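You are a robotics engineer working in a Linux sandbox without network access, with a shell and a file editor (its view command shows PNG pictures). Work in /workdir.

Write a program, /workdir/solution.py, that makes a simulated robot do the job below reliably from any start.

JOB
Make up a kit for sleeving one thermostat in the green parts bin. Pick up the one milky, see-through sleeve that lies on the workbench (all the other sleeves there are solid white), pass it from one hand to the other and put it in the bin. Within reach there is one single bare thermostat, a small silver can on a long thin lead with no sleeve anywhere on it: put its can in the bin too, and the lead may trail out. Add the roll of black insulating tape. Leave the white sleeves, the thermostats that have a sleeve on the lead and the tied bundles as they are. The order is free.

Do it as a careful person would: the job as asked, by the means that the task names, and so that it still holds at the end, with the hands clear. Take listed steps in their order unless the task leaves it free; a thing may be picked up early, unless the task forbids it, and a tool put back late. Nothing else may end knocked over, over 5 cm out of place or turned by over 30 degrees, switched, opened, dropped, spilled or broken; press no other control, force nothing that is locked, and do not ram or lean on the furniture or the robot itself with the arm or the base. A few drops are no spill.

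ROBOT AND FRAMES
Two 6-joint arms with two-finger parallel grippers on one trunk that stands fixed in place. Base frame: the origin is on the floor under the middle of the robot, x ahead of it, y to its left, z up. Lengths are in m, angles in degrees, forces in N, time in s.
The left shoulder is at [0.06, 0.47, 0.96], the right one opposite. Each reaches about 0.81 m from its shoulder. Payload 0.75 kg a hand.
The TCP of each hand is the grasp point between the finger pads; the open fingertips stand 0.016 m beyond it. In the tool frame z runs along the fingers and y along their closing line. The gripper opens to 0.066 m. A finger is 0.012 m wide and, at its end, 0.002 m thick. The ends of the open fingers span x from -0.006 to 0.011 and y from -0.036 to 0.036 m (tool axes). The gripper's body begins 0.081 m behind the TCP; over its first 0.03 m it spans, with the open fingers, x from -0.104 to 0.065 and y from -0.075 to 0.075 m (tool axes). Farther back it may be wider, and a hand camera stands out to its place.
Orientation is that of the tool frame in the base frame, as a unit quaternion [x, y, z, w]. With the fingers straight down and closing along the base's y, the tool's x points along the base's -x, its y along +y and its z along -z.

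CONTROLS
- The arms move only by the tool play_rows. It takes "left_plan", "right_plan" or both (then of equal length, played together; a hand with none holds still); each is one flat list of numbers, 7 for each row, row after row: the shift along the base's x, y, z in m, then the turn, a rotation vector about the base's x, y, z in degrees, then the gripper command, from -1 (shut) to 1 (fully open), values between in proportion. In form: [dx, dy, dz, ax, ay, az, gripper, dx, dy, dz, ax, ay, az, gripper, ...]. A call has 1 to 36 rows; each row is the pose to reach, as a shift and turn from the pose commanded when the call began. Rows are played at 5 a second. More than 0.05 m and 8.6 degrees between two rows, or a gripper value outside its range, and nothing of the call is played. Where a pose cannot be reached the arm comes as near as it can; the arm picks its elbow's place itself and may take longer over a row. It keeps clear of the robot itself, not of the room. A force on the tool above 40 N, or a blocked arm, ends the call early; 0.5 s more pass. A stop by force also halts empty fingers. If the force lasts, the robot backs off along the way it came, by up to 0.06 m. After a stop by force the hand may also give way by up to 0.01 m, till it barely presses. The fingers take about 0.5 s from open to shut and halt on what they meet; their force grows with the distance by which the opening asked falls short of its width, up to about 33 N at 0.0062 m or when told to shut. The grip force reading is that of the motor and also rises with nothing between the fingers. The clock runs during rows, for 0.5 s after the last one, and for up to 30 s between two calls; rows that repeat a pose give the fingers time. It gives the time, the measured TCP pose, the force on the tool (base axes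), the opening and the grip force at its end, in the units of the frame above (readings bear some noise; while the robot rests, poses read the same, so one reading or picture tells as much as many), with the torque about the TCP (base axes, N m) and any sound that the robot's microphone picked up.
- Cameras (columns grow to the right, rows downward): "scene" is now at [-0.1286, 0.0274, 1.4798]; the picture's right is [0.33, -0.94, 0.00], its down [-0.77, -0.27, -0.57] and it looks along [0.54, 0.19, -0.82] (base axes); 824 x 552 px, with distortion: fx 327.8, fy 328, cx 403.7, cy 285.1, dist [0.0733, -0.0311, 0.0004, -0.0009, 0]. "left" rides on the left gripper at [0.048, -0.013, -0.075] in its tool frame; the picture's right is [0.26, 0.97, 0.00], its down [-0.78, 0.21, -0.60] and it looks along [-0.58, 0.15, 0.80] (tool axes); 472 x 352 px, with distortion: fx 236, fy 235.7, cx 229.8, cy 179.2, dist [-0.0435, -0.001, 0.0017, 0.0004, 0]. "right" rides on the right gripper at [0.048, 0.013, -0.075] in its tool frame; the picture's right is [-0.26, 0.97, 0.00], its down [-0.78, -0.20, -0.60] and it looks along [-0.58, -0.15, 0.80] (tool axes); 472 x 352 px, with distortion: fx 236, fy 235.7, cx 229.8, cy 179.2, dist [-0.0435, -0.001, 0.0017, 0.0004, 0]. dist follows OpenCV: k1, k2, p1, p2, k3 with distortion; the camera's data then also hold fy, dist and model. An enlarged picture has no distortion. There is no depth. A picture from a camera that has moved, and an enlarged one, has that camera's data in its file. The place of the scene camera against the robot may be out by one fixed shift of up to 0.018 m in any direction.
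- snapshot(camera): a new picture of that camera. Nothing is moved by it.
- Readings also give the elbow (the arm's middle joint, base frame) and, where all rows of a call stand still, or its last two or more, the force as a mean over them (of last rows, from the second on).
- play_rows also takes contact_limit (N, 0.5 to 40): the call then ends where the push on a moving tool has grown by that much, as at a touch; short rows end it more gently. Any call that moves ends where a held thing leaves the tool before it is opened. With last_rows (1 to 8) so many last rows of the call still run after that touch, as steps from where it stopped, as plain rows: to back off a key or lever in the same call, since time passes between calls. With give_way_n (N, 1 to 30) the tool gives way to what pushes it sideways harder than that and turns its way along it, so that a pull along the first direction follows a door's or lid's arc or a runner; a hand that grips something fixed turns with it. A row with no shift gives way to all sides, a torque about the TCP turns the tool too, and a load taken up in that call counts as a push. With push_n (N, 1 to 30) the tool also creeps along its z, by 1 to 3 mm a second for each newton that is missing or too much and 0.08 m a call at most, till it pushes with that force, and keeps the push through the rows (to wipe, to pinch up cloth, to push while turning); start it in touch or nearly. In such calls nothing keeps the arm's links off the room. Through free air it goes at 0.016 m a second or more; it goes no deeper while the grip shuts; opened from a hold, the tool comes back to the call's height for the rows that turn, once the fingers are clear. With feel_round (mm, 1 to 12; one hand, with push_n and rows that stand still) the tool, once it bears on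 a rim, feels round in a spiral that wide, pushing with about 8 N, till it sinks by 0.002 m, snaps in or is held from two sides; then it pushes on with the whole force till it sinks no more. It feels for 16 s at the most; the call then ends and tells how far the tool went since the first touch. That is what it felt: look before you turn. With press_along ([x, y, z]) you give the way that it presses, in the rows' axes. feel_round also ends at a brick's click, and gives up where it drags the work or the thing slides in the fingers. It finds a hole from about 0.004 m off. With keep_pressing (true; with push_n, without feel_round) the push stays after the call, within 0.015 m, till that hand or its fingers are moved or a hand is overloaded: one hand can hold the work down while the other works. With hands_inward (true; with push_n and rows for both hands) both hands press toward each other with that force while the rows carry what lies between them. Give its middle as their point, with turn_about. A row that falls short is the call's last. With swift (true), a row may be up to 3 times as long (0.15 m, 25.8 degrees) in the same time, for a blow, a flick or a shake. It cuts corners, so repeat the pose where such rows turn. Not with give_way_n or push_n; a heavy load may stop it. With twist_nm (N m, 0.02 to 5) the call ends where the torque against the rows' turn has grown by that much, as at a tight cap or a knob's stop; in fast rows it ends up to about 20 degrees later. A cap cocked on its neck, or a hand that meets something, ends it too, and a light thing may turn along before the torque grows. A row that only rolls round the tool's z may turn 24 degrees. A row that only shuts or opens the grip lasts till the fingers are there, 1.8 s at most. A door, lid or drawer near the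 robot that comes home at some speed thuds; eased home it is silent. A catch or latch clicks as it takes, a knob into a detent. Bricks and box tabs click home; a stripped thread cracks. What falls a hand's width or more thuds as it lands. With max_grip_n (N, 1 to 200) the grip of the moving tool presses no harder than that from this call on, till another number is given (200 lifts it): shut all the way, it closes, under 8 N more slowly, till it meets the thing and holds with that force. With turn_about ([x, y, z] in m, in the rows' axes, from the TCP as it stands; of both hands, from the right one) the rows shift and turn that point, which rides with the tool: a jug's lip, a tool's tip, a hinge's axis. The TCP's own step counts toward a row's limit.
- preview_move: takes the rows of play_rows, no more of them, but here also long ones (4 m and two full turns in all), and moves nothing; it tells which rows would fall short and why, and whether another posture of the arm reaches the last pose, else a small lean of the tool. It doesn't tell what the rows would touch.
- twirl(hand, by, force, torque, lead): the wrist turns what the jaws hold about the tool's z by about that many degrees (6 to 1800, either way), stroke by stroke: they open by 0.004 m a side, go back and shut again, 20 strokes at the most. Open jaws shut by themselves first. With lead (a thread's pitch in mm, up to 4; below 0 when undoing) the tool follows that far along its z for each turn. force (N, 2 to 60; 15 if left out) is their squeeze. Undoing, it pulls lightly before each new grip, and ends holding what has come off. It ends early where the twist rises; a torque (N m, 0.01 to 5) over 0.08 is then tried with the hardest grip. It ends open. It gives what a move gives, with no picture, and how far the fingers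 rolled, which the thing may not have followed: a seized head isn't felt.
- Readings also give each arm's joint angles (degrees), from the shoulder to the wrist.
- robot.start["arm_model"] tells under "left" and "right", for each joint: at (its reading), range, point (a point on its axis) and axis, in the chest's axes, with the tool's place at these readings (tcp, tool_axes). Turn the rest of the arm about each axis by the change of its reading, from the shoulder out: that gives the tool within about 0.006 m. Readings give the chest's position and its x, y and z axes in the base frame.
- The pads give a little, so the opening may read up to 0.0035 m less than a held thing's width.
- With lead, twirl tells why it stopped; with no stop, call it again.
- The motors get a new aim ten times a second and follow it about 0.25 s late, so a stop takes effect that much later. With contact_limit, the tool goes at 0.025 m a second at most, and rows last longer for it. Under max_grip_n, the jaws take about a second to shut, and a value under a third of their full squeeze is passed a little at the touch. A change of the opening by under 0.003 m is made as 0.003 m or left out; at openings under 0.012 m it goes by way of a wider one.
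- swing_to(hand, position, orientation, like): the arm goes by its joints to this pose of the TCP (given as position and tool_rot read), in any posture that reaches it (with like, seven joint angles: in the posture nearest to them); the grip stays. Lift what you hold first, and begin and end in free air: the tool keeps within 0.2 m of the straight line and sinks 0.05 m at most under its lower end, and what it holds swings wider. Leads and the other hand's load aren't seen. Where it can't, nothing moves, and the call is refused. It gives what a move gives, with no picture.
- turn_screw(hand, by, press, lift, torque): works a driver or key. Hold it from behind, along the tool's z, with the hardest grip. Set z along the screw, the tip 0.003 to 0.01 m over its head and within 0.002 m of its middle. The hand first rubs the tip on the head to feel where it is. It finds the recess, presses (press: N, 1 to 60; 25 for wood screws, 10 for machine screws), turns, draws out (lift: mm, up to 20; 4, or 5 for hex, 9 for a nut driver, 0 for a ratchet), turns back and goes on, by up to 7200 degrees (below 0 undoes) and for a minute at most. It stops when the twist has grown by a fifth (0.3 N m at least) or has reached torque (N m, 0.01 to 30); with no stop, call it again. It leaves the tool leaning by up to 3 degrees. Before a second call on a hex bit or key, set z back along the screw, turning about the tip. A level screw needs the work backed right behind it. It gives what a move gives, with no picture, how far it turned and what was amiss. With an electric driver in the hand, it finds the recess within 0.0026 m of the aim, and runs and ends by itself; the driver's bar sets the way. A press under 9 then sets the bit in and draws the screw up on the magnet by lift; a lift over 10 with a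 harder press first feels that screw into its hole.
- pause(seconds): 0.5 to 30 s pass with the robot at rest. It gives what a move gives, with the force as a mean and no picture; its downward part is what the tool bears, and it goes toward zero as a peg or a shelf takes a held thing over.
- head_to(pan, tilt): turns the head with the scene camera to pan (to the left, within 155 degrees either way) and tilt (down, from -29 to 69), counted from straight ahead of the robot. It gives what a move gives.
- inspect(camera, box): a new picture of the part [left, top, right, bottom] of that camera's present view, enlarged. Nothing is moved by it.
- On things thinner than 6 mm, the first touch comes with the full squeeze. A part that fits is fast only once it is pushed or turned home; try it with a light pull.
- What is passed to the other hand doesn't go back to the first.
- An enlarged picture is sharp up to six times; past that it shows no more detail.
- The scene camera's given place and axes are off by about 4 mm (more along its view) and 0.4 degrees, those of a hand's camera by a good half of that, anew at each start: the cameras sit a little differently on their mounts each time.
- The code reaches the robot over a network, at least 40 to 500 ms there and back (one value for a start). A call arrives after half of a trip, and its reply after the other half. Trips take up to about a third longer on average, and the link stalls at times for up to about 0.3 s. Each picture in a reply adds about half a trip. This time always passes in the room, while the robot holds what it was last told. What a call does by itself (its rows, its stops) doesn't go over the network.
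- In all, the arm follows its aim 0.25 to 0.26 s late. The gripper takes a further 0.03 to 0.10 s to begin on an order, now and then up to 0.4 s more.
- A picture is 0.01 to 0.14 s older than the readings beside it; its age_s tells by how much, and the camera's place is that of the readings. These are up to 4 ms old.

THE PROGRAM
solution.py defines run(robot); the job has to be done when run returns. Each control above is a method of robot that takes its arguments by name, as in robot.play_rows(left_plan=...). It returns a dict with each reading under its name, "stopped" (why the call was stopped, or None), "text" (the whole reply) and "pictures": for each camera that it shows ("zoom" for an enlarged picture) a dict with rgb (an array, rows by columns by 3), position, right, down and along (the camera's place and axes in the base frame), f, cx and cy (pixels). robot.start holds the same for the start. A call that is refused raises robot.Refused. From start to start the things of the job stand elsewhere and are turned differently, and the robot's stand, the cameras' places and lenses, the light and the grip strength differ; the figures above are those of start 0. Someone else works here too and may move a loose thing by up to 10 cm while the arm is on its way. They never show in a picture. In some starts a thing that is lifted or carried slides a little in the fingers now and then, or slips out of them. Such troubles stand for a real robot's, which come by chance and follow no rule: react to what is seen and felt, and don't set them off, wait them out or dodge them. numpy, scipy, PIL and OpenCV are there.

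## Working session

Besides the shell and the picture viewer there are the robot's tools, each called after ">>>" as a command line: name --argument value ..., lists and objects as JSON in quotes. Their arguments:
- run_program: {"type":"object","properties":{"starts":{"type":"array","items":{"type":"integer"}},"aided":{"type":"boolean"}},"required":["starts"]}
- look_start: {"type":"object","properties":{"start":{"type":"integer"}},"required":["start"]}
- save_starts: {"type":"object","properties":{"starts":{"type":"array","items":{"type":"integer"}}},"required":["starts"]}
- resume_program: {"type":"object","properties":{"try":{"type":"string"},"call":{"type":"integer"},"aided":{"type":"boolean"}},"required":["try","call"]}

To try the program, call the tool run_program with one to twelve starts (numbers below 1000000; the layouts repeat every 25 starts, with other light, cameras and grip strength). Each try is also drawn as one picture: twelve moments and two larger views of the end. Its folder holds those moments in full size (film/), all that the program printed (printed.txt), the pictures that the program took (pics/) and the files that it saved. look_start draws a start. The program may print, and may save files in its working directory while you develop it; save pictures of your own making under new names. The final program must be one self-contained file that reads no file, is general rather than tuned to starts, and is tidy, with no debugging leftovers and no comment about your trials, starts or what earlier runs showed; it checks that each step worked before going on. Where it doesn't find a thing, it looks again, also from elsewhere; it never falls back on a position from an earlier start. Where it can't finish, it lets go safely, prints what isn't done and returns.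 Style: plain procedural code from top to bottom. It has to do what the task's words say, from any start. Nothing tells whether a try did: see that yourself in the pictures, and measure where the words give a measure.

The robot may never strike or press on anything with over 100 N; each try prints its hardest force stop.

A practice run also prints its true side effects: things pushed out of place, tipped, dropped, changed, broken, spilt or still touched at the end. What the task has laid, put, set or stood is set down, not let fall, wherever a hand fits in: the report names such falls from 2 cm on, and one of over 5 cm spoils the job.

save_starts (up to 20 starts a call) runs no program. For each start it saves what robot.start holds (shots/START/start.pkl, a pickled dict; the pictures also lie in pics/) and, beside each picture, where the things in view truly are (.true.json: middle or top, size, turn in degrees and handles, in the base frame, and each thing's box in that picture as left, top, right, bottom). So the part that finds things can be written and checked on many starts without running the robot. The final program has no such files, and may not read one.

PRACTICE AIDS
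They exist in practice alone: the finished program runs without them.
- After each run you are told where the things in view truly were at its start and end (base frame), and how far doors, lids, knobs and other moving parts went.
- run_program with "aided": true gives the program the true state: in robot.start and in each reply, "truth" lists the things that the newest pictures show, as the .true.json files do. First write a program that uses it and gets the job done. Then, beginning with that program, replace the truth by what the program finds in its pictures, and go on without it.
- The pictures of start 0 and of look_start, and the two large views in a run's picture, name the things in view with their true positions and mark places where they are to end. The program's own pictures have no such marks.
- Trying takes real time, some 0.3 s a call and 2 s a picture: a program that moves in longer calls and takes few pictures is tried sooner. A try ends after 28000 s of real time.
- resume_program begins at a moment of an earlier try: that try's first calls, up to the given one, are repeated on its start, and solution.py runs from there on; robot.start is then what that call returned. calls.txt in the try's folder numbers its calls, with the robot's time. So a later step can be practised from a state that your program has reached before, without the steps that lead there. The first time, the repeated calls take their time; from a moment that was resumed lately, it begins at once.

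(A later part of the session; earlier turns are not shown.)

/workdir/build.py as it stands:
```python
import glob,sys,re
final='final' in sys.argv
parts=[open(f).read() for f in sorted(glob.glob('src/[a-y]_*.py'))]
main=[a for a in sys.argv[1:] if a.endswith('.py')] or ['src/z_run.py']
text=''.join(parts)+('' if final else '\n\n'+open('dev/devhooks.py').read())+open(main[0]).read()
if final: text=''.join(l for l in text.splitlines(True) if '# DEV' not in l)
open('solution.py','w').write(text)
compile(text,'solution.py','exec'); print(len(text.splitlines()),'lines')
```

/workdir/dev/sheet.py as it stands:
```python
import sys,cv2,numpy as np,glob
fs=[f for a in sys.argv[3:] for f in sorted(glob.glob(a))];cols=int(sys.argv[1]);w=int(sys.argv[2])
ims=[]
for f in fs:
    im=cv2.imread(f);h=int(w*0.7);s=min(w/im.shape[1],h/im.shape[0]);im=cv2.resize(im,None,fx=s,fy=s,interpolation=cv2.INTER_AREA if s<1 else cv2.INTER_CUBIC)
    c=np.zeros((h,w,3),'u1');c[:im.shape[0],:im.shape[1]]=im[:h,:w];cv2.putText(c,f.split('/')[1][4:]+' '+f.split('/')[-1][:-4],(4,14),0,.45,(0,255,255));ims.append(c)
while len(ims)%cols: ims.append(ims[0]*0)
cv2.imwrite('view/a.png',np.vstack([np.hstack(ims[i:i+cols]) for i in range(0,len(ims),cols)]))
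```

```bash
cd /workdir && cat src/f_plan.py
```

```text
# ---------------------------------------------------------------- planning

def along_edges(points, step=0.009):
    """Points along the edges of the hull of these corners."""
    points = np.array(points, float)
    hull = ConvexHull(points)
    edges = {tuple(sorted(np.delete(face, k))) for i, face in enumerate(hull.simplices)
             for k, j in enumerate(hull.neighbors[i]) if hull.equations[i, :3] @ hull.equations[j, :3] < 0.9999}
    lines = [np.linspace(a, b, int(np.linalg.norm(a - b) / step) + 2)[1:-1] for a, b in points[np.array(list(edges))]]
    return np.vstack([points, *lines])


def hand_shape(hand, opening):
    """Points on the outside of the gripper, in the tool frame."""
    side = SIDE[hand]
    rail = (corners([-0.021, 0.021], [-0.076, 0.076], [-0.077, -0.1])
            + corners([-0.036, 0.036], [-0.015, 0.015], [-0.097]))
    profile = (-0.036, -0.085), (-0.104, -0.096), (-0.117, -0.122), (-0.077, -0.14), (-0.03, -0.137)
    bracket = [[x, y, z] for x, z in profile for y in (-0.021, 0.021)]
    camera = corners([0.03, 0.069], [side * 0.005, side * 0.026], [-0.075, -0.098])
    wrist = corners([-0.027, 0.027], [-0.027, 0.027], [-0.11, -0.225])
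    fingers = [finger_corners(opening, -1), finger_corners(opening, 1)]
    return np.vstack([along_edges(part) for part in (rail, bracket, camera, wrist, *fingers)]).astype(np.float32)


def bin_distances():
    """Distance to the bin's walls on a 2 mm grid over one half of it."""
    x, y, wall = BIN_LENGTH / 2, BIN_WIDTH / 2, 0.004
    boxes = [([-x, y - wall, 0], [x, y, BIN_HEIGHT]), ([x - wall, -y, 0], [x, y, BIN_HEIGHT]),
             ([x - 0.02, -y, 0.1], [x, y, 0.118]), ([-x - 0.003, -y, 0], [wall - x, y, BIN_FRONT]),
             ([-x, y - 0.013, 0], [wall - x, y, BIN_HEIGHT])]
    grid = np.ix_(np.arange(-85, 86) * 0.002, np.arange(65) * 0.002, np.arange(90) * 0.002)
    squares = [sum((axis - axis.clip(a, b)) ** 2 for axis, a, b in zip(grid, low, high)) for low, high in boxes]
    return np.sqrt(np.min(squares, 0)).astype(np.float32)


BIN_DISTANCES = bin_distances()


def carried(shape, place, axes):
    """A shape's points for one tool pose or a stack of them."""
    return shape @ np.swapaxes(axes, -1, -2) + place[..., None, :]


def make_load(points, grasp, pivots=False, tail=None):
    """A thing's points as they ride with the tool.

    A sleeve pivots between the fingertips. A can dangles on its lead, whose tail trails
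    off toward a given point; the places that its middle may take are given.
    """
    return {"points": (points - grasp[0]) @ grasp[1], "pivots": pivots, "dangles": tail is not None, "tail": tail}


def lift_for(load):
    """How far the hand has to rise for a load to come clear of the bench."""
    return np.linalg.norm(load["points"][0]) + 0.03 if load["dangles"] else 0.05


def load_points(load, pose):
    """Where a load is for one tool pose or a stack of them."""
    points = carried(load["points"], *pose)
    if not load["dangles"]:
        return points
    place = pose[0][..., None, :]
    middles = place + 0.96 * np.linalg.norm(load["points"][0]) * unit(unit(points - place) - CAN_DROOP * UP)
    return np.concatenate([middles + corner for corner in corners(*np.outer(CAN_SWING, [-1, 1]))], -2)


def in_bin_frame(job, points):
    place, axes = job["chart"]["bin"]
    return (points - place) @ axes


def bin_gap(job, points):
    """The least distance of each set of points from the bin's walls."""
    local = in_bin_frame(job, points) / 0.002
    x, y, z = local[..., 0] + 85.5, np.abs(local[..., 1]) + 0.5, local[..., 2] + 0.5
    return BIN_DISTANCES[x.clip(0, 170).astype(int), y.clip(0, 64).astype(int), z.clip(0, 89).astype(int)].min(-1)


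def short_of(value, least):
    """By how much a value falls short of the least that it should be."""
    return np.maximum(least - value, 0)


def overreach(job, hand, place, axes):
    """By how much (m) a pose is beyond the arm's reach or the range of its joints."""
    error = job[hand]["error"]
    wrist = place - error[6:9] - HAND * (turn(-error[9:]) @ axes)[..., 2] - SHOULDER[hand]
    joints = joints_for(job, hand, place, axes)
    return (short_of(WRIST_REACH, np.linalg.norm(wrist, axis=-1))
            + 0.002 * (short_of(joints, JOINTS_LOW) + short_of(JOINTS_HIGH, joints)).sum(-1))


def leaning(forward_lean, left_lean, spin):
    """Tool axes: pointing down, spun about the vertical, then leant so that the fingers point ahead and left."""
    zero = 0 * spin
    return turn(np.stack([left_lean, -forward_lean, zero], -1)) @ turn(np.stack([zero, zero, spin], -1)) @ DOWN


def backed(pose, distance):
    """The pose drawn back along the fingers."""
    return pose[0] - distance * pose[1][..., 2], pose[1]


def raised(job, hand, pose, rise):
    """The pose lifted, and drawn toward the shoulder as far as the reach demands."""
    place = pose[0] + np.asarray(rise)[..., None] * UP
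    wrist = place - job[hand]["error"][6:9] - HAND * pose[1][..., 2] - SHOULDER[hand]
    out = np.linalg.norm(wrist[..., :2], axis=-1, keepdims=True)
    reach = WRIST_REACH - 0.1 * np.clip(rise, 0, 0.14)[..., None]
    most = np.sqrt(np.maximum(reach ** 2 - wrist[..., 2:] ** 2, 0.01))
    return place - short_of(most, out) * wrist * [1, 1, 0] / out, pose[1]


def search(cost, bounds):
    """The values within the bounds, followed by a spin, for which the cost is lowest; and that cost."""
    best = min((differential_evolution(cost, bounds + [(spin - 50, spin + 50)], vectorized=True, updating="deferred",
                                       seed=1, popsize=10, maxiter=120, tol=0, atol=0.0003, polish=False)
                for spin in (-135, -45, 45, 135)), key=lambda result: result.fun)
    return best.x, best.fun


def charge_for(fault):
    """The cost of being amiss by so much (m): above FEASIBLE, and steep."""
    return np.where(fault > 0, FEASIBLE + 5 * fault, 0)


def route_to(job, hand, goal, low):
    """The lowest route to a pose that keeps hand and load off the bin and the bench.

    Unless it is to be low, a long one runs above the height of the bin's rim.
    """
    arm = job[hand]
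    shape = hand_shape(hand, opening_of(job, hand))
    start = true_pose(hand, arm["error"], arm["joints"])

    def room(pose):
        points = carried(shape, *pose)
        if holds(job, hand):
            points = np.vstack([points, load_points(arm["load"], pose)])
        return min(bin_gap(job, points), (points[:, 2].min() - BENCH) / 2)

    needed = min(0.018, room(start) - 0.002, room(goal) - 0.002)
    lowest = 0 if low or np.linalg.norm((goal[0] - start[0])[:2]) < 0.1 else BIN_HEIGHT + 0.035
    for height in BENCH + np.arange(lowest, 0.3, 0.02):
        poses = [raised(job, hand, pose, height - pose[0][2]) for pose in (start, goal) if pose[0][2] < height]
        route = [joints_for(job, hand, *pose) for pose in poses + [goal]]
        track = track_through(hand, [arm["joints"], *route], 0.012)
        if all(room(true_pose(hand, arm["error"], joints)) >= needed for joints in track):
            break
    note("travel", hand, height - BENCH, needed)  # DEV
    return route


def travel(job, hand, goal, low=False):
    """Go to a pose through free air; after a stop that cost no load, go on more slowly."""
    loaded = holds(job, hand)
    for step in (0.022, *RETRY_STEPS):
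        if holds(job, hand) == loaded and move(job, {hand: route_to(job, hand, goal, low)}, step):
            return True
    return False


def clutter_map(job, spared, size, lead=()):
    """Heights of the things on the bench, a little enlarged, without what lies round the spared points or on a lead."""
    heights = job["chart"]["heights"].copy()
    for points, radius in ((spared, size), (lead, 0.003)):
        for point in points:
            cv2.circle(heights, tuple(int(n) for n in place_cell(point).round()), round(radius / CELL), 0, -1)
    return cv2.dilate(heights, disc(7))


def grasp_fault(job, hand, pose, shape, clutter):
    """By how much (m) grasp poses are out of reach or too near the bin, and by how much they are crowded."""
    points = carried(shape, *pose)
    cells = place_cell(points).astype(int)
    heights = clutter[cells[..., 1].clip(0, MAP_SHAPE[0] - 1), cells[..., 0].clip(0, MAP_SHAPE[1] - 1)]
    crowding = np.where(heights > 0, short_of(points[..., 2] - BENCH, heights + 0.003), 0).max(-1)
    hover = backed(pose, HOVER)
    room = np.minimum(bin_gap(job, points), bin_gap(job, carried(shape, *hover)))
    fault = overreach(job, hand, *pose) + overreach(job, hand, *hover) + short_of(room, 0.008)
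    return fault, crowding + short_of(room, 0.016)


def choose_grasp(job, hand, spots, closings, height, opening, clutter, most_lean, most_tilt=12):
    """The best grasp at one of these spots, each with its level closing line; None if all are faulty.

    The tool may lean about that line, and tilt across it. Its lowest corner is at this height.
    """
    leans, tilts = range(-most_lean, most_lean + 1, 4), range(-most_tilt, most_tilt + 1, 6)
    index, lean, tilt = np.transpose(corners(range(len(spots)), leans, tilts))
    closing, spot = closings[index], spots[index]
    ahead = np.cross(closing, -UP)
    upright = np.stack([ahead, closing, np.cross(ahead, closing)], -1)
    axes = turn(ahead * tilt[:, None]) @ turn(closing * lean[:, None]) @ upright
    shape = hand_shape(hand, opening)
    place = spot - axes @ [0.002, 0, TIP]
    rise = BENCH + height - carried(shape, place, axes)[..., 2].min(-1)
    place = place + axes[..., 2] * (rise / axes[:, 2, 2])[:, None]
    fault, crowding = grasp_fault(job, hand, (place, axes), shape, clutter)
    spin = joints_for(job, hand, place, axes)[:, 5]
    cost = charge_for(fault) + 2 * crowding + 0.0002 * np.abs(lean) + 0.001 * np.abs(tilt) + 0.00002 * np.abs(spin)
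    best = np.argmin(cost)
    note("grasp", hand, index[best], lean[best], tilt[best], cost[best], fault[best], crowding[best])  # DEV
    return ((place[best], axes[best]), cost[best]) if cost[best] < FEASIBLE else None


def plan_placing(job, hand, load, width, joints, most_lean=RELEASE_LEAN):
    """The pose in the bin at which a load comes lowest, and its cost; None if there is none.

    The hand's body is wider than the bin, so this is a search; where that ends at a faulty pose,
    it is repeated higher up. It spares turning from these joint angles. A load that pivots or
    dangles is taken a little lower than the floor. A lead's tail has to leave between the
    fingertips, or it would stay hooked round one of them; for other loads the fingers' lean is
    bounded, for the same reason.
    """
    shape = hand_shape(hand, width + RELEASE)
    middle, axes = job["chart"]["bin"]
    give = GIVE if load["pivots"] or load["dangles"] else 0.0
    pivoted = dict(load, points=load["points"] @ turn([0, 30 * load["pivots"], 0]).T)

    def pose_of(x):
        return middle + x[:3].T @ axes.T, leaning(*x[3:])

    def over_floor(points):
        local = in_bin_frame(job, points)
        cells = ((local[..., :2] + FLOOR_HALF) / CELL).astype(int).clip(0, np.subtract(job["contents"].shape, 1))
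        return (local[..., 2] - BIN_FLOOR - job["contents"][cells[..., 0], cells[..., 1]]).min(-1)

    def cost(x):
        pose = pose_of(x)
        body, held = carried(shape, *pose), load_points(load, pose)
        spread = np.abs(in_bin_frame(job, np.concatenate([held, load_points(pivoted, pose)], -2))).max(-2)
        fault = (overreach(job, hand, *pose) + short_of(over_floor(body), 0.002) + short_of(over_floor(held), -give)
                 + short_of(FLOOR_HALF - 0.011, spread[:, :2]).sum(-1))
        room = bin_gap(job, body)
        for rise in (0.02, 0.045, 0.08, 0.12):
            way_in, way_out = raised(job, hand, pose, rise), raised(job, hand, backed(pose, WITHDRAWAL), rise - 0.02)
            room = np.min([room, bin_gap(job, carried(shape, *way_in)), bin_gap(job, carried(shape, *way_out))], 0)
            fault += short_of(bin_gap(job, load_points(load, way_in)), 0.003 if load["dangles"] else 0.01)
        heights = held[..., 2] - BENCH
        drawback = (heights.mean(-1) + heights.min(-1)) / 2 + 0.5 * short_of(room, 0.016)
        drawback += 0.00004 * np.abs(joints_for(job, hand, *pose)[:, 5] - joints[5])
        if load["pivots"]:
            drawback += short_of(0.045, heights.max(-1))
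        if load["dangles"]:
            tail, closing = unit(load["tail"] - pose[0]), pose[1][:, :, 1]
            drawback += 0.06 * np.abs(np.sum(tail * closing, -1)) + 0.03 * np.abs(closing[:, 2])
            drawback += 0.5 * short_of(0.02, heights.min(-1))
            fault += 0.001 * short_of(65, np.abs(x[5]))
        else:
            fault += 0.1 * short_of(-pose[1][:, 2, 2], np.cos(np.radians(most_lean)))
        return drawback + charge_for(fault + short_of(room, 0.008) + 0.2 * short_of(room, 0.001) * (BIN_HEIGHT - x[2]))

    lowest, highest = PLACING_HEIGHTS
    while lowest < highest:
        values, least = search(cost, [*PLACING_SPOTS, (lowest, highest), *PLACING_LEANS])
        held = load_points(load, pose_of(values))[:, 2] - BENCH - BIN_FLOOR  # DEV
        note("placing", hand, least, values * [1000, 1000, 1000, 1, 1, 1], "low %.0f mean %.0f top %.0f" % (held.min() * 1000, held.mean() * 1000, held.max() * 1000))  # DEV
        if least < FEASIBLE:
            return pose_of(values), least
        lowest = values[2] + 0.02
    return None


def plan_pass(job, sleeve):
    """Poses of both hands, higher than the bin's rim, for passing the sleeve (given in the left tool's frame)."""
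    sleeve = sleeve if np.linalg.norm(sleeve[0]) < np.linalg.norm(sleeve[-1]) else sleeve[::-1]
    spot, inward = sleeve[-9], unit(sleeve[-12] - sleeve[-6])
    shapes = {hand: hand_shape(hand, PASS_OPENING) for hand in SIDE}
    wanted = job["chart"]["bin"][0] + [-0.11, 0.13, BIN_HEIGHT + 0.02]
    plans = []
    for side in (-1, 1):
        across = unit(np.cross(inward, np.cross([0, side, 0], inward)))
        fingers = unit(across + 0.25 * inward)
        toward = unit(inward - (inward @ fingers) * fingers)
        taker = np.column_stack([toward, np.cross(fingers, toward), fingers])

        def poses_of(x):
            place, axes = wanted + x[:3].T, leaning(*x[3:])
            return {"left": (place, axes), "right": (place + axes @ (spot - taker @ [0.002, 0, 0.006]), axes @ taker)}

        def cost(x):
            poses, fault = poses_of(x), 0
            for hand, pose in poses.items():
                for station in (pose, backed(pose, 0.06)):
                    points = carried(shapes[hand], *station)
                    fault = fault + (overreach(job, hand, *station) + short_of(bin_gap(job, points), 0.025)
                                     + short_of(points[..., 2].min(-1), BENCH + BIN_HEIGHT + 0.012))
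                fault = fault + 0.1 * short_of(SIDE[hand] * pose[1][:, 1, 2], 0.35)
            return 0.4 * np.linalg.norm(x[:3], axis=0) + charge_for(fault)

        values, least = search(cost, [(-0.08, 0.08), (-0.15, 0.1), (0, 0.15), (-30, 50), (-75, -15)])
        note("pass", side, least, values * [1000, 1000, 1000, 1, 1, 1])  # DEV
        plans.append((least, side, poses_of(values)))
    least, _, poses = min(plans)
    return poses if least < FEASIBLE else None


def plan_peep(job):
    """A pose from which the right hand's camera sees the bin's floor past the fingers."""
    middle, axes = job["chart"]["bin"]
    target, shape = middle + axes @ [-0.04, 0, 0], hand_shape("right", FULL_OPENING)

    def pose_of(x):
        tool = leaning(*x[3:])
        return middle + x[:3].T @ axes.T - tool @ RIGHT_CAMERA, tool

    def cost(x):
        pose = pose_of(x)
        eye = pose[0] + pose[1] @ RIGHT_CAMERA
        aside = np.linalg.norm(unit(target - eye) - pose[1] @ RIGHT_CLEAR_SIGHT, axis=-1)
        fault = overreach(job, "right", *pose) + short_of(bin_gap(job, carried(shape, *pose)), 0.04)
        return 0.1 * aside + 0.3 * np.linalg.norm((target - eye)[:, :2], axis=-1) + charge_for(fault)

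    return pose_of(search(cost, [(-0.25, 0), (-0.15, 0.05), (0.28, 0.33), (-10, 50), (-10, 50)])[0])


def lead_course(thermostat):
    """How far from the can to pinch the lead, and level axes along it. From a can on its face it rises in an arch."""
    _, axes, size, lead = thermostat
    if size[2] > CAN_SIZE[0]:
        return LEAD_PINCH, axes
    heading = unit(lead[:200][-1] - lead[0])
    return ARCH_PINCH, np.column_stack([heading, np.cross(UP, heading), UP])


def plan_drawing(job, grasp, shape, thermostat, clutter):
    """The pose to which to draw the can so that its lead lies free and in easy reach; None if it won't gain."""
    middle, (hang, axes) = thermostat[0], lead_course(thermostat)
    shifts = np.array(corners(np.arange(-0.22, 0.001, 0.01), np.arange(-0.06, 0.091, 0.01), [0])) @ axes.T
    patch = np.array(corners(np.arange(-0.025, hang + 0.025, 0.005), np.arange(-0.035, 0.036, 0.005), [0]))
    crowded = sample(clutter, place_cell(middle + shifts[:, None] + patch @ axes.T)) > 0
    poses = grasp[0] + shifts, np.tile(grasp[1], (len(shifts), 1, 1))
    fault, crowding = grasp_fault(job, "left", poses, shape, clutter)
    pinches, lengths = middle + shifts + hang * axes[:, 0], np.linalg.norm(shifts, axis=1)
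    cost = (charge_for(fault + short_of(middle[0] + shifts[:, 0], BENCH_EDGE + 0.05))
            + 2 * crowding + 0.5 * crowded.mean(1) + 0.1 * lengths
            + short_of(0.58, np.linalg.norm((pinches - SHOULDER["left"])[:, :2], axis=1))
            + short_of(in_bin_frame(job, pinches)[:, 1], BIN_WIDTH / 2 + 0.095))
    best = np.argmin(cost)
    note("drawing", shifts[best], cost[best], crowded[best].mean(), in_bin_frame(job, pinches[best]))  # DEV
    return (grasp[0] + shifts[best], grasp[1]) if cost[best] < FEASIBLE and lengths[best] > 0.025 else None
```

```bash
cd /workdir && cp solution.py dev/solution_043.py && rm -rf dev/src_043 && cp -r src dev/src_043 && python3 build.py && grep -h "placing right" runs/03[2-4]_start*/notes.txt runs/042*/notes.txt | head -0; for d in runs/03[2-4]_start* runs/042*; do [ -f $d/notes.txt ] && echo "$d $(awk '/===== tape/{exit} /placing right/{l=$0} END{print l}' $d/notes.txt)"; done | cut -c1-150; cat src/a_head.py | sed -n 1,100p
```

```text
1738 lines
runs/032_start53 placing right 0.04872 [-59.1  15.1  63.   32.   12.7  62.3] low -9 mean 31 top 65
runs/032_start55 placing right 0.01407 [-53.1  28.3  39.8  13.2  12.1 125. ] low -9 mean 17 top 34
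runs/033_start50 placing right 0.01649 [-56.1  35.8  44.7  20.4  14.9 109.3] low -9 mean 20 top 41
runs/033_start51 placing right 0.01505 [-53.   37.5  41.9  20.   15.4 115.9] low -9 mean 18 top 37
runs/033_start54 placing right 0.01801 [-54.1  41.4  44.9  24.1  16.8 108. ] low -8 mean 21 top 41
runs/033_start58 placing right 0.01628 [-55.7  37.4  43.9  20.3  15.3 111.1] low -9 mean 20 top 40
runs/033_start59 placing right 0.01669 [-54.4  39.1  44.   22.1  15.9 111.6] low -8 mean 20 top 40
runs/033_start60 placing right 0.05 [-68.8  13.9  64.6  24.5  17.1  65. ] low -9 mean 32 top 66
runs/033_start66 placing right 0.0148 [-57.   32.5  41.3  14.4  14.6 126.9] low -8 mean 18 top 36
runs/033_start67 placing right 0.04957 [-45.2  27.7  62.5  37.7  15.4  69.4] low -7 mean 31 top 65
runs/034_start51 placing right 0.0162 [-55.6  36.2  43.9  20.1  15.2 111.7] low -9 mean 20 top 40
runs/034_start59 placing right 0.01735 [-51.8  34.7  43.2  22.4  14.3 112. ] low -7 mean 20 top 39
runs/042_start111 placing right 0.01381 [-21.2  28.6  43.1   7.9  13.  132.2] low -9 mean 19 top 38
runs/042_start136 placing right 0.01427 [-68.   23.1  45.    0.6   4.7 107.4] low -9 mean 20 top 40
runs/042_start161 placing right 0.01427 [-49.6  24.9  45.3   1.9   6.  107.2] low -9 mean 20 top 41
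runs/042_start186 placing right 0.01438 [-51.7  24.3  45.7   3.5   6.4 109.4] low -9 mean 21 top 41
"""Make up a sleeving kit in the green parts bin: milky sleeve, bare thermostat, tape.

The head camera gives a map of the bench. Each hand camera is matched to that map,
which tells where the fingers truly are. Things are taken so that they hang below
the fingertips, because the gripper's body is too wide to go deep into the bin.
"""
import cv2
import numpy as np
from scipy.optimize import differential_evolution, least_squares
from scipy.spatial import ConvexHull, cKDTree
from scipy.spatial.transform import Rotation

# The room and the parts (m).
BENCH, BENCH_EDGE = 0.78, 0.345
BIN_LENGTH, BIN_WIDTH, BIN_HEIGHT, BIN_FRONT, BIN_FLOOR = 0.235, 0.15, 0.125, 0.066, 0.004
FLOOR_HALF = np.array([0.1125, 0.07])
TAPE_OUTER, TAPE_CORE, TAPE_INNER, TAPE_HEIGHT = 0.031, 0.019, 0.016, 0.019
SLEEVE_LENGTH, SLEEVE_RADIUS, SLEEVE_BOW = 0.099, 0.0025, 0.006
CAN_SIZE = np.array([0.009, 0.03, 0.018])
# The lead is pinched this far from the can, where it has come down to the bench; farther if it arches.
LEAD_PINCH, ARCH_PINCH, LEAD_HEIGHT = 0.105, 0.125, 0.002
# A can that hangs on it: how its weight bends the lead, and the room that it needs.
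CAN_DROOP, CAN_SWING = 1.1, np.array([0.018, 0.018, 0.008])

# The map: a top view whose first cell is its far left corner.
CELL = 0.001
MAP_CORNER = np.array([1.0, 0.55])
MAP_SHAPE = (700, 900)

# The robot.
SIDE = {"left": -1, "right": 1}
SHOULDER = {"left": np.array([0.06, 0.47, 0.96]), "right": np.array([0.06, -0.47, 0.96])}
UPPER_ARM, FOREARM, HAND = np.array([0.06, 0.0, 0.3]), 0.3, 0.1998
TIP = 0.016
FULL_OPENING = 0.066
DOWN = np.diag([-1.0, 1.0, -1.0])
WRIST_TO_TOOL = np.array([[0.0, 0, 1], [0, 1, 0], [-1, 0, 0]])
UP = np.array([0.0, 0.0, 1.0])
WRIST_REACH = 0.592
JOINTS_LOW = np.array([-170, -95, 8, -100, 20, -165])
JOINTS_HIGH = np.array([170, 65, 170, 100, 120, 165])
RIGHT_CAMERA, RIGHT_CLEAR_SIGHT = np.array([0.048, 0.013, -0.075]), np.array([-0.28, -0.075, 0.957])
PARKED = {"left": np.array([0.25, 0.46, 1.1]), "right": np.array([0.25, -0.44, 1.1])}

# Where to look from: the head's pan and tilt, the middles of its enlarged pictures, and for
# each hand some places (from the bin's middle) with the tool's leans and spin.
HEAD_POSES = [(6, 45), (30, 52), (-18, 38)]
TILE_MIDDLES = [(0.46, 0.27), (0.46, -0.08), (0.74, 0.3), (0.74, -0.09)]
LOOKOUTS = {"left": [([-0.18, 0.18, 0.22], (5, 0, 0)), ([-0.14, 0.14, 0.2], (15, -10, -50)),
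                     ([-0.06, 0.22, 0.2], (20, -10, 0)), ([-0.1, 0.24, 0.2], (10, -10, -120))],
            "right": [([-0.22, -0.1, 0.27], (12, 12, 30)), ([-0.16, 0.03, 0.23], (15, 28, 70)),
                      ([-0.17, -0.05, 0.22], (5, 15, 130))]}
MOST_TRIES = 6
# The joints' friction alone can stop a stretched arm; it then goes on at these steps (m) a row.
RETRY_STEPS = (0.009, 0.006, 0.004)

# Finger openings (m): to go round each thing, and by how much more to let go.
SLEEVE_OPENING, PASS_OPENING, TAPE_OPENING, LEAD_OPENING, RELEASE = 0.02, 0.04, 0.035, 0.024, 0.01
# Shut fingers touch at their tips only: the gap behind them widens by this much for each metre.
FINGER_TAPER = 0.2

# Bounds for poses in the bin: the place in its frame, and the leans ahead and to the left.
PLACING_SPOTS, PLACING_HEIGHTS, PLACING_LEANS = [(-0.1, 0.06), (-0.05, 0.05)], (0.01, 0.14), [(0, 68), (-35, 35)]
# Planned poses are of use where their cost is under this.
FEASIBLE = 0.2
# A grasp is begun from so far back along the fingers, and a thing that is let go is left by so far (m).
HOVER, WITHDRAWAL = 0.08, 0.025
# A thing that yields is set down so much lower than where it should touch (m).
GIVE = 0.009
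# Under this squeeze (N) a sleeve swings between the fingertips.
LIGHT_GRIP = 2
# A roll slides off a finger that leans no more than this from the vertical (degrees).
RELEASE_LEAN = 47

# How far a hand may be from where it is read: six joint offsets, a shift and a turn.
FIRST_DOUBT = np.array([1, 1, 1, 3, 3, 3, 0.012, 0.012, 0.007, 0.7, 0.7, 0.7])
DOUBT_PER_LOOK = np.array([0.1, 0.1, 0.1, 0.3, 0.3, 0.3, 0.002, 0.002, 0.0015, 0.5, 0.5, 0.5])


# ---------------------------------------------------------------- geometry

def turn(vector):
    """Rotation matrix (or matrices) of a rotation vector in degrees."""
    return Rotation.from_rotvec(vector, degrees=True).as_matrix()


def turn_vector(matrix):
    return Rotation.from_matrix(matrix).as_rotvec(degrees=True)


def unit(vector):
    return vector / np.maximum(np.linalg.norm(vector, axis=-1, keepdims=True), 1e-12)


def corners(xs, ys, zs):
    """All points with one of these x, y and z values."""
    return [[x, y, z] for x in xs for y in ys for z in zs]


def nudged(pose, change, pivot=None):
```

>>> run_program --starts '[103,105]'

```text
start 103: the program ran to its end; ended at 376 s after 147 calls; force stops 0; side effects: milky sleeve was let fall 4 cm into its place; picture: runs/044_start103/film.png
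truly, at the start (base frame, m): milky sleeve middle [0.574, 0.14, 0.782], turned -90.0 degrees; green parts bin middle [0.63, -0.02, 0.842], turned -90.0 degrees; thermostat middle [0.667, 0.164, 0.789], turned -104.0 degrees; insulating tape middle [0.516, 0.137, 0.789], turned -163.0 degrees; half-sleeved thermostat middle [0.452, 0.071, 0.789], turned 4.0 degrees; sleeved thermostat middle [0.488, 0.227, 0.789], turned -102.0 degrees; lead wire middle [0.44, 0.303, 0.782]; half-fitted sleeve middle [0.432, 0.313, 0.782], turned 84.0 degrees; sleeved thermostat middle [0.522, 0.243, 0.789], turned -82.0 degrees; sleeved thermostat middle [0.513, 0.286, 0.789], turned -76.0 degrees; fitted sleeve middle [0.541, 0.225, 0.785], turned 5.0 degrees; sleeved thermostat middle [0.501, 0.329, 0.789], turned -90.0 degrees; sleeved thermostat middle [0.539, 0.272, 0.789], turned -130.0 degrees; fitted sleeve middle [0.576, 0.253, 0.785], turned 12.0 degrees; fitted sleeve middle [0.567, 0.29, 0.785], turned 0.0 degrees; fitted sleeve middle [0.587, 0.248, 0.788], turned -20.0 degrees
truly, at the end (base frame, m): milky sleeve middle [0.601, -0.008, 0.786], turned -87.0 degrees; green parts bin middle [0.63, -0.02, 0.842], turned -90.0 degrees; thermostat middle [0.563, 0.01, 0.808], turned -107.0 degrees; insulating tape middle [0.598, 0.001, 0.798], turned 176.0 degrees; wide sleeve bundle middle [0.478, -0.328, 0.809], turned -90.0 degrees; half-fitted sleeve middle [0.432, 0.313, 0.782], turned 84.0 degrees; lead wire middle [0.44, 0.303, 0.782]; sleeved thermostat middle [0.501, 0.329, 0.789], turned -90.0 degrees; sleeved thermostat middle [0.513, 0.286, 0.789], turned -76.0 degrees
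eeve 1 172 | tape 1 257 | stat 2 369 |

start 105: the program ran to its end; ended at 434 s after 148 calls; force stops 0; side effects: none; picture: runs/044_start105/film.png
truly, at the start (base frame, m): milky sleeve middle [0.574, 0.14, 0.782], turned -90.0 degrees; green parts bin middle [0.63, -0.02, 0.842], turned -90.0 degrees; thermostat middle [0.667, 0.164, 0.789], turned -104.0 degrees; insulating tape middle [0.497, 0.131, 0.789], turned 24.0 degrees; half-sleeved thermostat middle [0.452, 0.071, 0.789], turned 4.0 degrees; sleeved thermostat middle [0.488, 0.227, 0.789], turned -102.0 degrees; lead wire middle [0.44, 0.303, 0.782]; half-fitted sleeve middle [0.432, 0.313, 0.782], turned 84.0 degrees; sleeved thermostat middle [0.522, 0.243, 0.789], turned -82.0 degrees; sleeved thermostat middle [0.513, 0.286, 0.789], turned -76.0 degrees; fitted sleeve middle [0.541, 0.225, 0.785], turned 5.0 degrees; sleeved thermostat middle [0.501, 0.329, 0.789], turned -90.0 degrees; sleeved thermostat middle [0.539, 0.272, 0.789], turned -130.0 degrees; fitted sleeve middle [0.576, 0.253, 0.785], turned 12.0 degrees; fitted sleeve middle [0.567, 0.29, 0.785], turned 0.0 degrees; fitted sleeve middle [0.587, 0.248, 0.788], turned -20.0 degrees
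truly, at the end (base frame, m): milky sleeve middle [0.597, -0.014, 0.786], turned 87.0 degrees; green parts bin middle [0.63, -0.02, 0.842], turned -90.0 degrees; thermostat middle [0.571, -0.014, 0.788], turned -102.0 degrees; insulating tape middle [0.611, -0.032, 0.797], turned -18.0 degrees; wide sleeve bundle middle [0.478, -0.328, 0.809], turned -90.0 degrees; half-fitted sleeve middle [0.432, 0.313, 0.782], turned 84.0 degrees; lead wire middle [0.44, 0.303, 0.782]; sleeved thermostat middle [0.501, 0.329, 0.789], turned -90.0 degrees; sleeved thermostat middle [0.513, 0.286, 0.789], turned -76.0 degrees
eeve 1 201 | tape 1 294 | stat 2 425 |
```

```bash
cd /workdir && for s in 103 105; do awk '/===== tape/{exit} /=====/{p=1} p' runs/044_start$s/notes.txt | cut -c1-190; echo; done; python3 dev/sheet.py 4 400 $(for s in 103 105; do ls runs/044_start$s/look*_pass.jpg | head -1;  ls runs/044_start$s/look*_in_bin.jpg | head -1; ls runs/044_start$s/look*_out.jpg | head -1; ls runs/044_start$s/look*_floor.jpg | head -1; done); sed -n 1,108p src/e_arm.py
```

```text
===== milky sleeve 0 62.2
sleeve? [0.573 0.143 0.782] 1 41 [0. 0.]
grasp left 0 -8 0 0.002636 0 0
grip left 66.1 0.02 0.02 0 None
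travel left 0.16 0.018
move left 73.2 [ 0.1  1.  -0.7] [-0.016 -0.239  0.052] 0.02 False F 9
look left True [ 2.1  0.9 -0.1] [-0.118 -0.201 -0.192] [1.4 1.2 1.1] 496/550 24/24
   -> look08 [0.568 0.193 0.875]
sleeve evidence 14 0.77 0 [0. 0.]
travel left 0 0.01781
move left 75.7 [ 0.161  0.608 -0.062] [-0.226 -0.021  0.073] 0.02 False F 10
look left True [0.059 0.466 0.04 ] [-0.066  0.091 -0.131] [1.  0.8 1.4] 260/281 30/30
   -> look09 [0.567 0.187 0.837]
sleeve evidence 17 0.9241 0 [0. 0.]
move left 79.1 [-1.6  3.   9. ] [0.503 0.658 0.716] 0.0186 True F 32
grip left 80.8 0 0.0035 33.2 None
move left 83.7 [-0.6  0.2 -1.5] [ 0.162  0.325 -0.101] 0.0035 False F 9
pass -1 0.005762 [  -1.9    0.1   14.3  -11.8  -36.1 -128.7]
pass 1 0.005557 [  2.2   0.8  13.7  19.1 -60.4 -49.9]
travel left 0.16 0.018
move left 94.1 [-0.1  1.7 -7.3] [0.557 0.455 0.371] 0.0035 False F 9
look left True [-1.2  3.6 -2.7] [1.  0.8 0.6] [2.  2.  2.2] 0/0 219/219
   -> look11 [0.517 0.119 0.929]
grip right 95.9 0.04 0.04 0.1 None
travel right 0.16 0.018
move right 107 [-0.378  0.574  0.248] [ 0.322  0.456 -0.029] 0.04 False F 19
look right True [ 2.4 -1.9  0.3] [ 0.03  -0.337 -0.794] [3.1 1.5 1.9] 0/0 137/137
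   -> look12 [0.49  0.046 0.991]
move right 110 [0.377 0.044 0.811] [-0.181  0.576 -0.116] 0.04 False F 22
move right 112.3 [0.2 0.1 1.3] [ 0.217 -0.098  0.026] 0.04 False F 16
grip right 114 0 0.0043 32.7 None
grip left 115.5 0.04 0.0406 0 None
move left 118.1 [ 0.1 -1.   2.4] [ 0.17  -0.448 -0.217] 0.0406 False F 18
move left 125 [-1.3  0.2  3.5] [-0.458 -0.     0.115] 0.0406 False F 12
placing right 0.06778 [-57.1 -23.5  58.   37.7  -3.4 -91.8] low 44 mean 47 top 55
travel right 0.16 0.018
move right 134.9 [-0.5 -0.7 -3.2] [ 0.091  0.14  -0.112] 0.0035 False F 21
look right True [-10.2  -1.6   1. ] [-0.505  0.767 -0.201] [1.6 1.9 2.2] 0/33 250/268
   -> look14 [ 0.483 -0.06   0.948]
travel right 0 0.018
move right 137.8 [0.8 0.4 1.4] [0.337 0.01  0.172] 0.0035 False F 30
look right True [4.8 1.7 1.6] [ 0.085 -0.371  0.197] [0.8 1.9 2. ] 0/0 195/195
   -> look15 [ 0.559 -0.056  0.938]
move right 142.1 [-1.   0.7  2.1] [ 0.212 -0.254  0.038] 0.0035 True F 29
grip right 143.6 0 0.0043 4.3 None
grip right 145.4 0.0155 0.0154 0.1 None
move right 149.5 [-0.6  1.7 -3.4] [-0.218  0.137  0.415] 0.0154 False F 32
grip right 151 0 0 24 None
grip right 153.3 0.024 0.0241 0.1 None
move right 159.9 [-0.1  0.1  2.4] [-0.458 -0.573 -0.458] 0.0241 False F 12
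chart -> 18 [ 0.626 -0.017  0.78 ] 0.2039 0.0003994
grip right 164.2 0.066 0.0661 0 None
travel right 0.16 0.018
move right 171.9 [-0.3 -1.1  2.2] [ 0.467 -0.312  0.504] 0.0661 False F 31
look right True [ 2.7  0.4 -2.1] [ 0.14  -0.861  0.232] [1.4 1.2 0.9] 222/349 272/283
   -> look19 [ 0.548 -0.051  0.972]
area 444 True

===== milky sleeve 0 70.1
sleeve? [0.59  0.13  0.782] 0 41 [0. 0.]
grasp left 0 -4 0 0.001775 0 0
grip left 75.9 0.02 0.0196 0.1 None
travel left 0.16 0.018
move left 83.5 [ 1.  -0.3  3. ] [ 0.023 -0.567 -0.321] 0.0196 False F 20
look left True [ 0.2 -3.6 -0.1] [ 0.015 -0.152 -0.215] [1.3 1.4 1.1] 478/555 22/22
   -> look08 [0.586 0.168 0.879]
sleeve evidence 17 0.7492 0 [0. 0.]
travel left 0 0.01795
move left 86.7 [ 0.7  1.3 -0.9] [ 0.029 -0.105 -0.064] 0.0196 False F 7
look left True [ 0.747 -0.74   0.102] [ 0.239 -0.048 -0.063] [1.1 0.9 1.4] 255/263 29/29
   -> look09 [0.586 0.169 0.836]
sleeve evidence 13 0.7966 0 [0. 0.]
move left 91 [1.6 1.7 0.5] [0.114 0.125 0.214] 0.0196 True F 14
grip left 93.3 0 0.0035 30.8 None
move left 96.5 [ 0.135  0.197 -0.53 ] [-0.088  0.146  0.332] 0.0034 False F 8
pass -1 0.005225 [  -0.9    0.6   13.   -12.7  -31.8 -127.2]
pass 1 0.00553 [  1.2   1.   13.7  17.9 -60.6 -51.2]
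travel left 0.14 0.018
move left 105.6 [-0.7  0.6 -1.5] [ 0.193 -0.402  0.423] 0.0034 False F 31
look left True [-2.3 -0.4  1. ] [ 0.2  1.1 -0.5] [1.4 2.1 2.5] 0/13 134/134
   -> look11 [0.528 0.1   0.938]
grip right 108.1 0.04 0.04 0.1 None
travel right 0.16 0.018
move right 120.8 [ 1.8 -2.3 -1.2] [ 0.518 -0.33  -0.097] 0.04 False F 29
look right False [0. 0. 0.] [0. 0. 0.] [3.5 2.9 4. ] 0/5 0/0
   -> look12 [ 0.495 -0.001  0.982]
move right 124.5 [1.4 0.7 1.9] [ 0.241 -0.11  -0.49 ] 0.04 False F 11
move right 127 [-1.2 -0.3  0.6] [-0.018  0.142  0.03 ] 0.04 False F 30
grip right 129.4 0 0.0034 31.3 None
grip left 131.2 0.04 0.0405 0.1 None
move left 134.3 [0.2 1.2 7.6] [-0.324 -0.658  0.251] 0.0405 False F 13
move left 141.4 [-1.7 -0.5 -2.8] [ 0.2  1.  -0.2] 0.0405 False F 11
placing right 0.04333 [-42.2  24.2  58.5  39.4  11.8  67.9] low -8 mean 29 top 60
travel right 0.26 0.018
move right 157.3 [-1.9  0.9 -6.1] [-0.593  0.547  0.143] 0.0033 False F 7
look right True [-0.8  1.9 -1.5] [ 0.213  0.812 -0.659] [1.1 1.5 1.5] 132/187 263/266
   -> look14 [ 0.509 -0.033  0.995]
travel right 0 0.018
move right 160.7 [ 1.3 -0.7  1.3] [-0.115  0.326 -0.076] 0.0033 False F 18
look right True [ 2.7  1.7 -0.5] [ 0.191  0.11  -0.375] [1.2 1.1 1. ] 74/96 362/362
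   -> look15 [ 0.575 -0.035  0.989]
move right 166.8 [-0.5  2.5  6.2] [ 0.092 -0.839  0.302] 0.0033 True F 30
grip right 168.9 0 0.0042 4.5 None
grip right 170.7 0.0153 0.0152 0.1 None
move right 176.6 [-0.9 -0.2 -1.6] [-0.253 -0.055  0.028] 0.0152 False F 27
grip right 178.8 0 0 23.3 None
grip right 180.5 0.024 0.024 0.1 None
move right 187.3 [-0.3  0.4  3.4] [ 0.115 -0.229  0.344] 0.024 False F 13
chart -> 18 [ 0.642 -0.03   0.78 ] -0.238 -0.000997
grip right 192.6 0.066 0.0655 0 None
travel right 0.16 0.018
move right 200.8 [0.8 1.3 1. ] [0.703 0.285 0.236] 0.0655 False F 32
look right True [ 1.1 -4.1  1.1] [-0.401  0.19   0.731] [1.1 0.8 0.8] 204/373 262/262
   -> look19 [ 0.565 -0.066  0.974]
area 516 True



# ---------------------------------------------------------------- moving the arms

def read_pose(job, hand):
    reading = job["reading"]
    return np.array(reading[hand + "_position"]), Rotation.from_quat(reading[hand + "_tool_rot"]).as_matrix()


def opening_of(job, hand):
    return job["reading"][hand + "_opening"]


def holds(job, hand):
    """Whether the hand has its load. A lead is too thin to show in the opening."""
    load = job[hand]["load"]
    return load is not None and (load["dangles"] or opening_of(job, hand) > 0.0006)


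def true_pose(hand, error, joints):
    """Where on the map the tool is when its joints read so."""
    return nudged(forward(hand, joints + error[:6]), error[6:])


def tool_now(job, hand):
    """Where on the map the tool is by the latest readings."""
    return true_pose(hand, job[hand]["error"], inverse(hand, *read_pose(job, hand)))


def joints_for(job, hand, place, axes):
    """The joint readings at which the tool has this pose on the map."""
    error = job[hand]["error"]
    return inverse(hand, place - error[6:9], turn(-error[9:]) @ axes) - error[:6]


def command_for(hand, joints, way):
    """The pose to command so that the soft joints, moving this way, come to rest at these angles."""
    place, axes = forward(hand, joints)
    out = np.linalg.norm((place - HAND * axes[:, 2] - SHOULDER[hand])[:2]) / 0.55
    friction = np.array([0.15, 0.47 + 0.7 * out, 0.4, 0.12, 0.2, 0.17])
    sag = np.array([0, 1.72 * out, 0.28, 0, 0.15 * np.hypot(axes[0, 2], axes[1, 2]), 0])
    return forward(hand, joints + way * friction - sag)


def take_bearings(job, hand):
    """Start the arm's bookkeeping afresh from where it rests."""
    joints = inverse(hand, *read_pose(job, hand))
    job[hand].update(joints=joints, way=np.zeros(6), trim=np.zeros(6), command=command_for(hand, joints, np.zeros(6)))


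def track_through(hand, stops, step):
    """Joint angles at small steps (m, and as many times 200 degrees) through these stops, with a soft start."""
    track = []
    for start, end in zip(stops, stops[1:]):
        poses = [forward(hand, joints) for joints in np.linspace(start, end, 9)]
        longest = max(max(np.linalg.norm(b[0] - a[0]), np.linalg.norm(turn_vector(b[1] @ a[1].T)) / 200)
                      for a, b in zip(poses, poses[1:]))
        track += list(np.linspace(start, end, int(8 * longest / step) + 2)[1:])
    return [stops[0] + part * (track[0] - stops[0]) for part in (0.15, 0.45)] + track


def move(job, routes, step=0.022, touching=False):
    """Take each hand through its list of joint angles and let it settle; False if it was stopped."""
    tracks = {hand: track_through(hand, [job[hand]["joints"], *route], step) for hand, route in routes.items()}
    count = max(len(track) for track in tracks.values()) + 3
    for first in range(0, count, 36):
        plans = {}
        for hand, track in tracks.items():
            arm, rows = job[hand], []
            origin = arm["command"]
            for row in range(first, min(first + 36, count)):
                joints = track[min(row, len(track) - 1)]
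                change = joints - arm["joints"]
                arm.update(joints=joints, way=np.where(np.abs(change) > 0.03, np.sign(change), arm["way"]))
                change = change_between(arm["command"], nudged(command_for(hand, joints, arm["way"]), arm["trim"]))
                size = max(1, np.linalg.norm(change[:3]) / 0.045, np.linalg.norm(change[3:]) / 8)
                arm["command"] = nudged(arm["command"], change / size)
                rows += [*change_between(origin, arm["command"]), arm["grip"]]
            plans[hand + "_plan"] = [float(value) for value in rows]
        job["reading"] = job["robot"].play_rows(**plans)
        if job["reading"]["stopped"]:
            print("STOP", job["reading"]["stopped"][8:62], end=" ")  # DEV
            for hand in tracks:
                take_bearings(job, hand)
                if f"({hand} hand): the held thing left" in job["reading"]["stopped"]:
                    job[hand]["load"] = None
            return False
    for hand in tracks:
        wanted, got = forward(hand, job[hand]["joints"]), read_pose(job, hand)
        note("move", hand, job["reading"]["clock"], (got[0] - wanted[0]) * 1000, turn_vector(got[1] @ wanted[1].T), opening_of(job, hand), touching, "F %.0f" % np.linalg.norm(job["reading"][hand + "_ft_force"]))  # DEV
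        if not touching:
            job[hand]["trim"] += 0.6 * change_between(got, wanted)
    return True


def move_to(job, hand, *poses, step=0.022, touching=False):
    return move(job, {hand: [joints_for(job, hand, *pose) for pose in poses]}, step, touching)


def set_grip(job, hand, opening, most_force=200):
    """Open or shut the fingers, and give the opening that they come to."""
    job[hand]["grip"] = float(np.clip(2 * opening / FULL_OPENING - 1, -1, 1))
    rows = ([0.0] * 6 + [job[hand]["grip"]]) * 3
    job["reading"] = job["robot"].play_rows(**{hand + "_plan": rows}, max_grip_n=most_force)
    note("grip", hand, job["reading"]["clock"], opening, opening_of(job, hand), job["reading"][hand + "_grip_force"], job["reading"]["stopped"])  # DEV
    return opening_of(job, hand)
```

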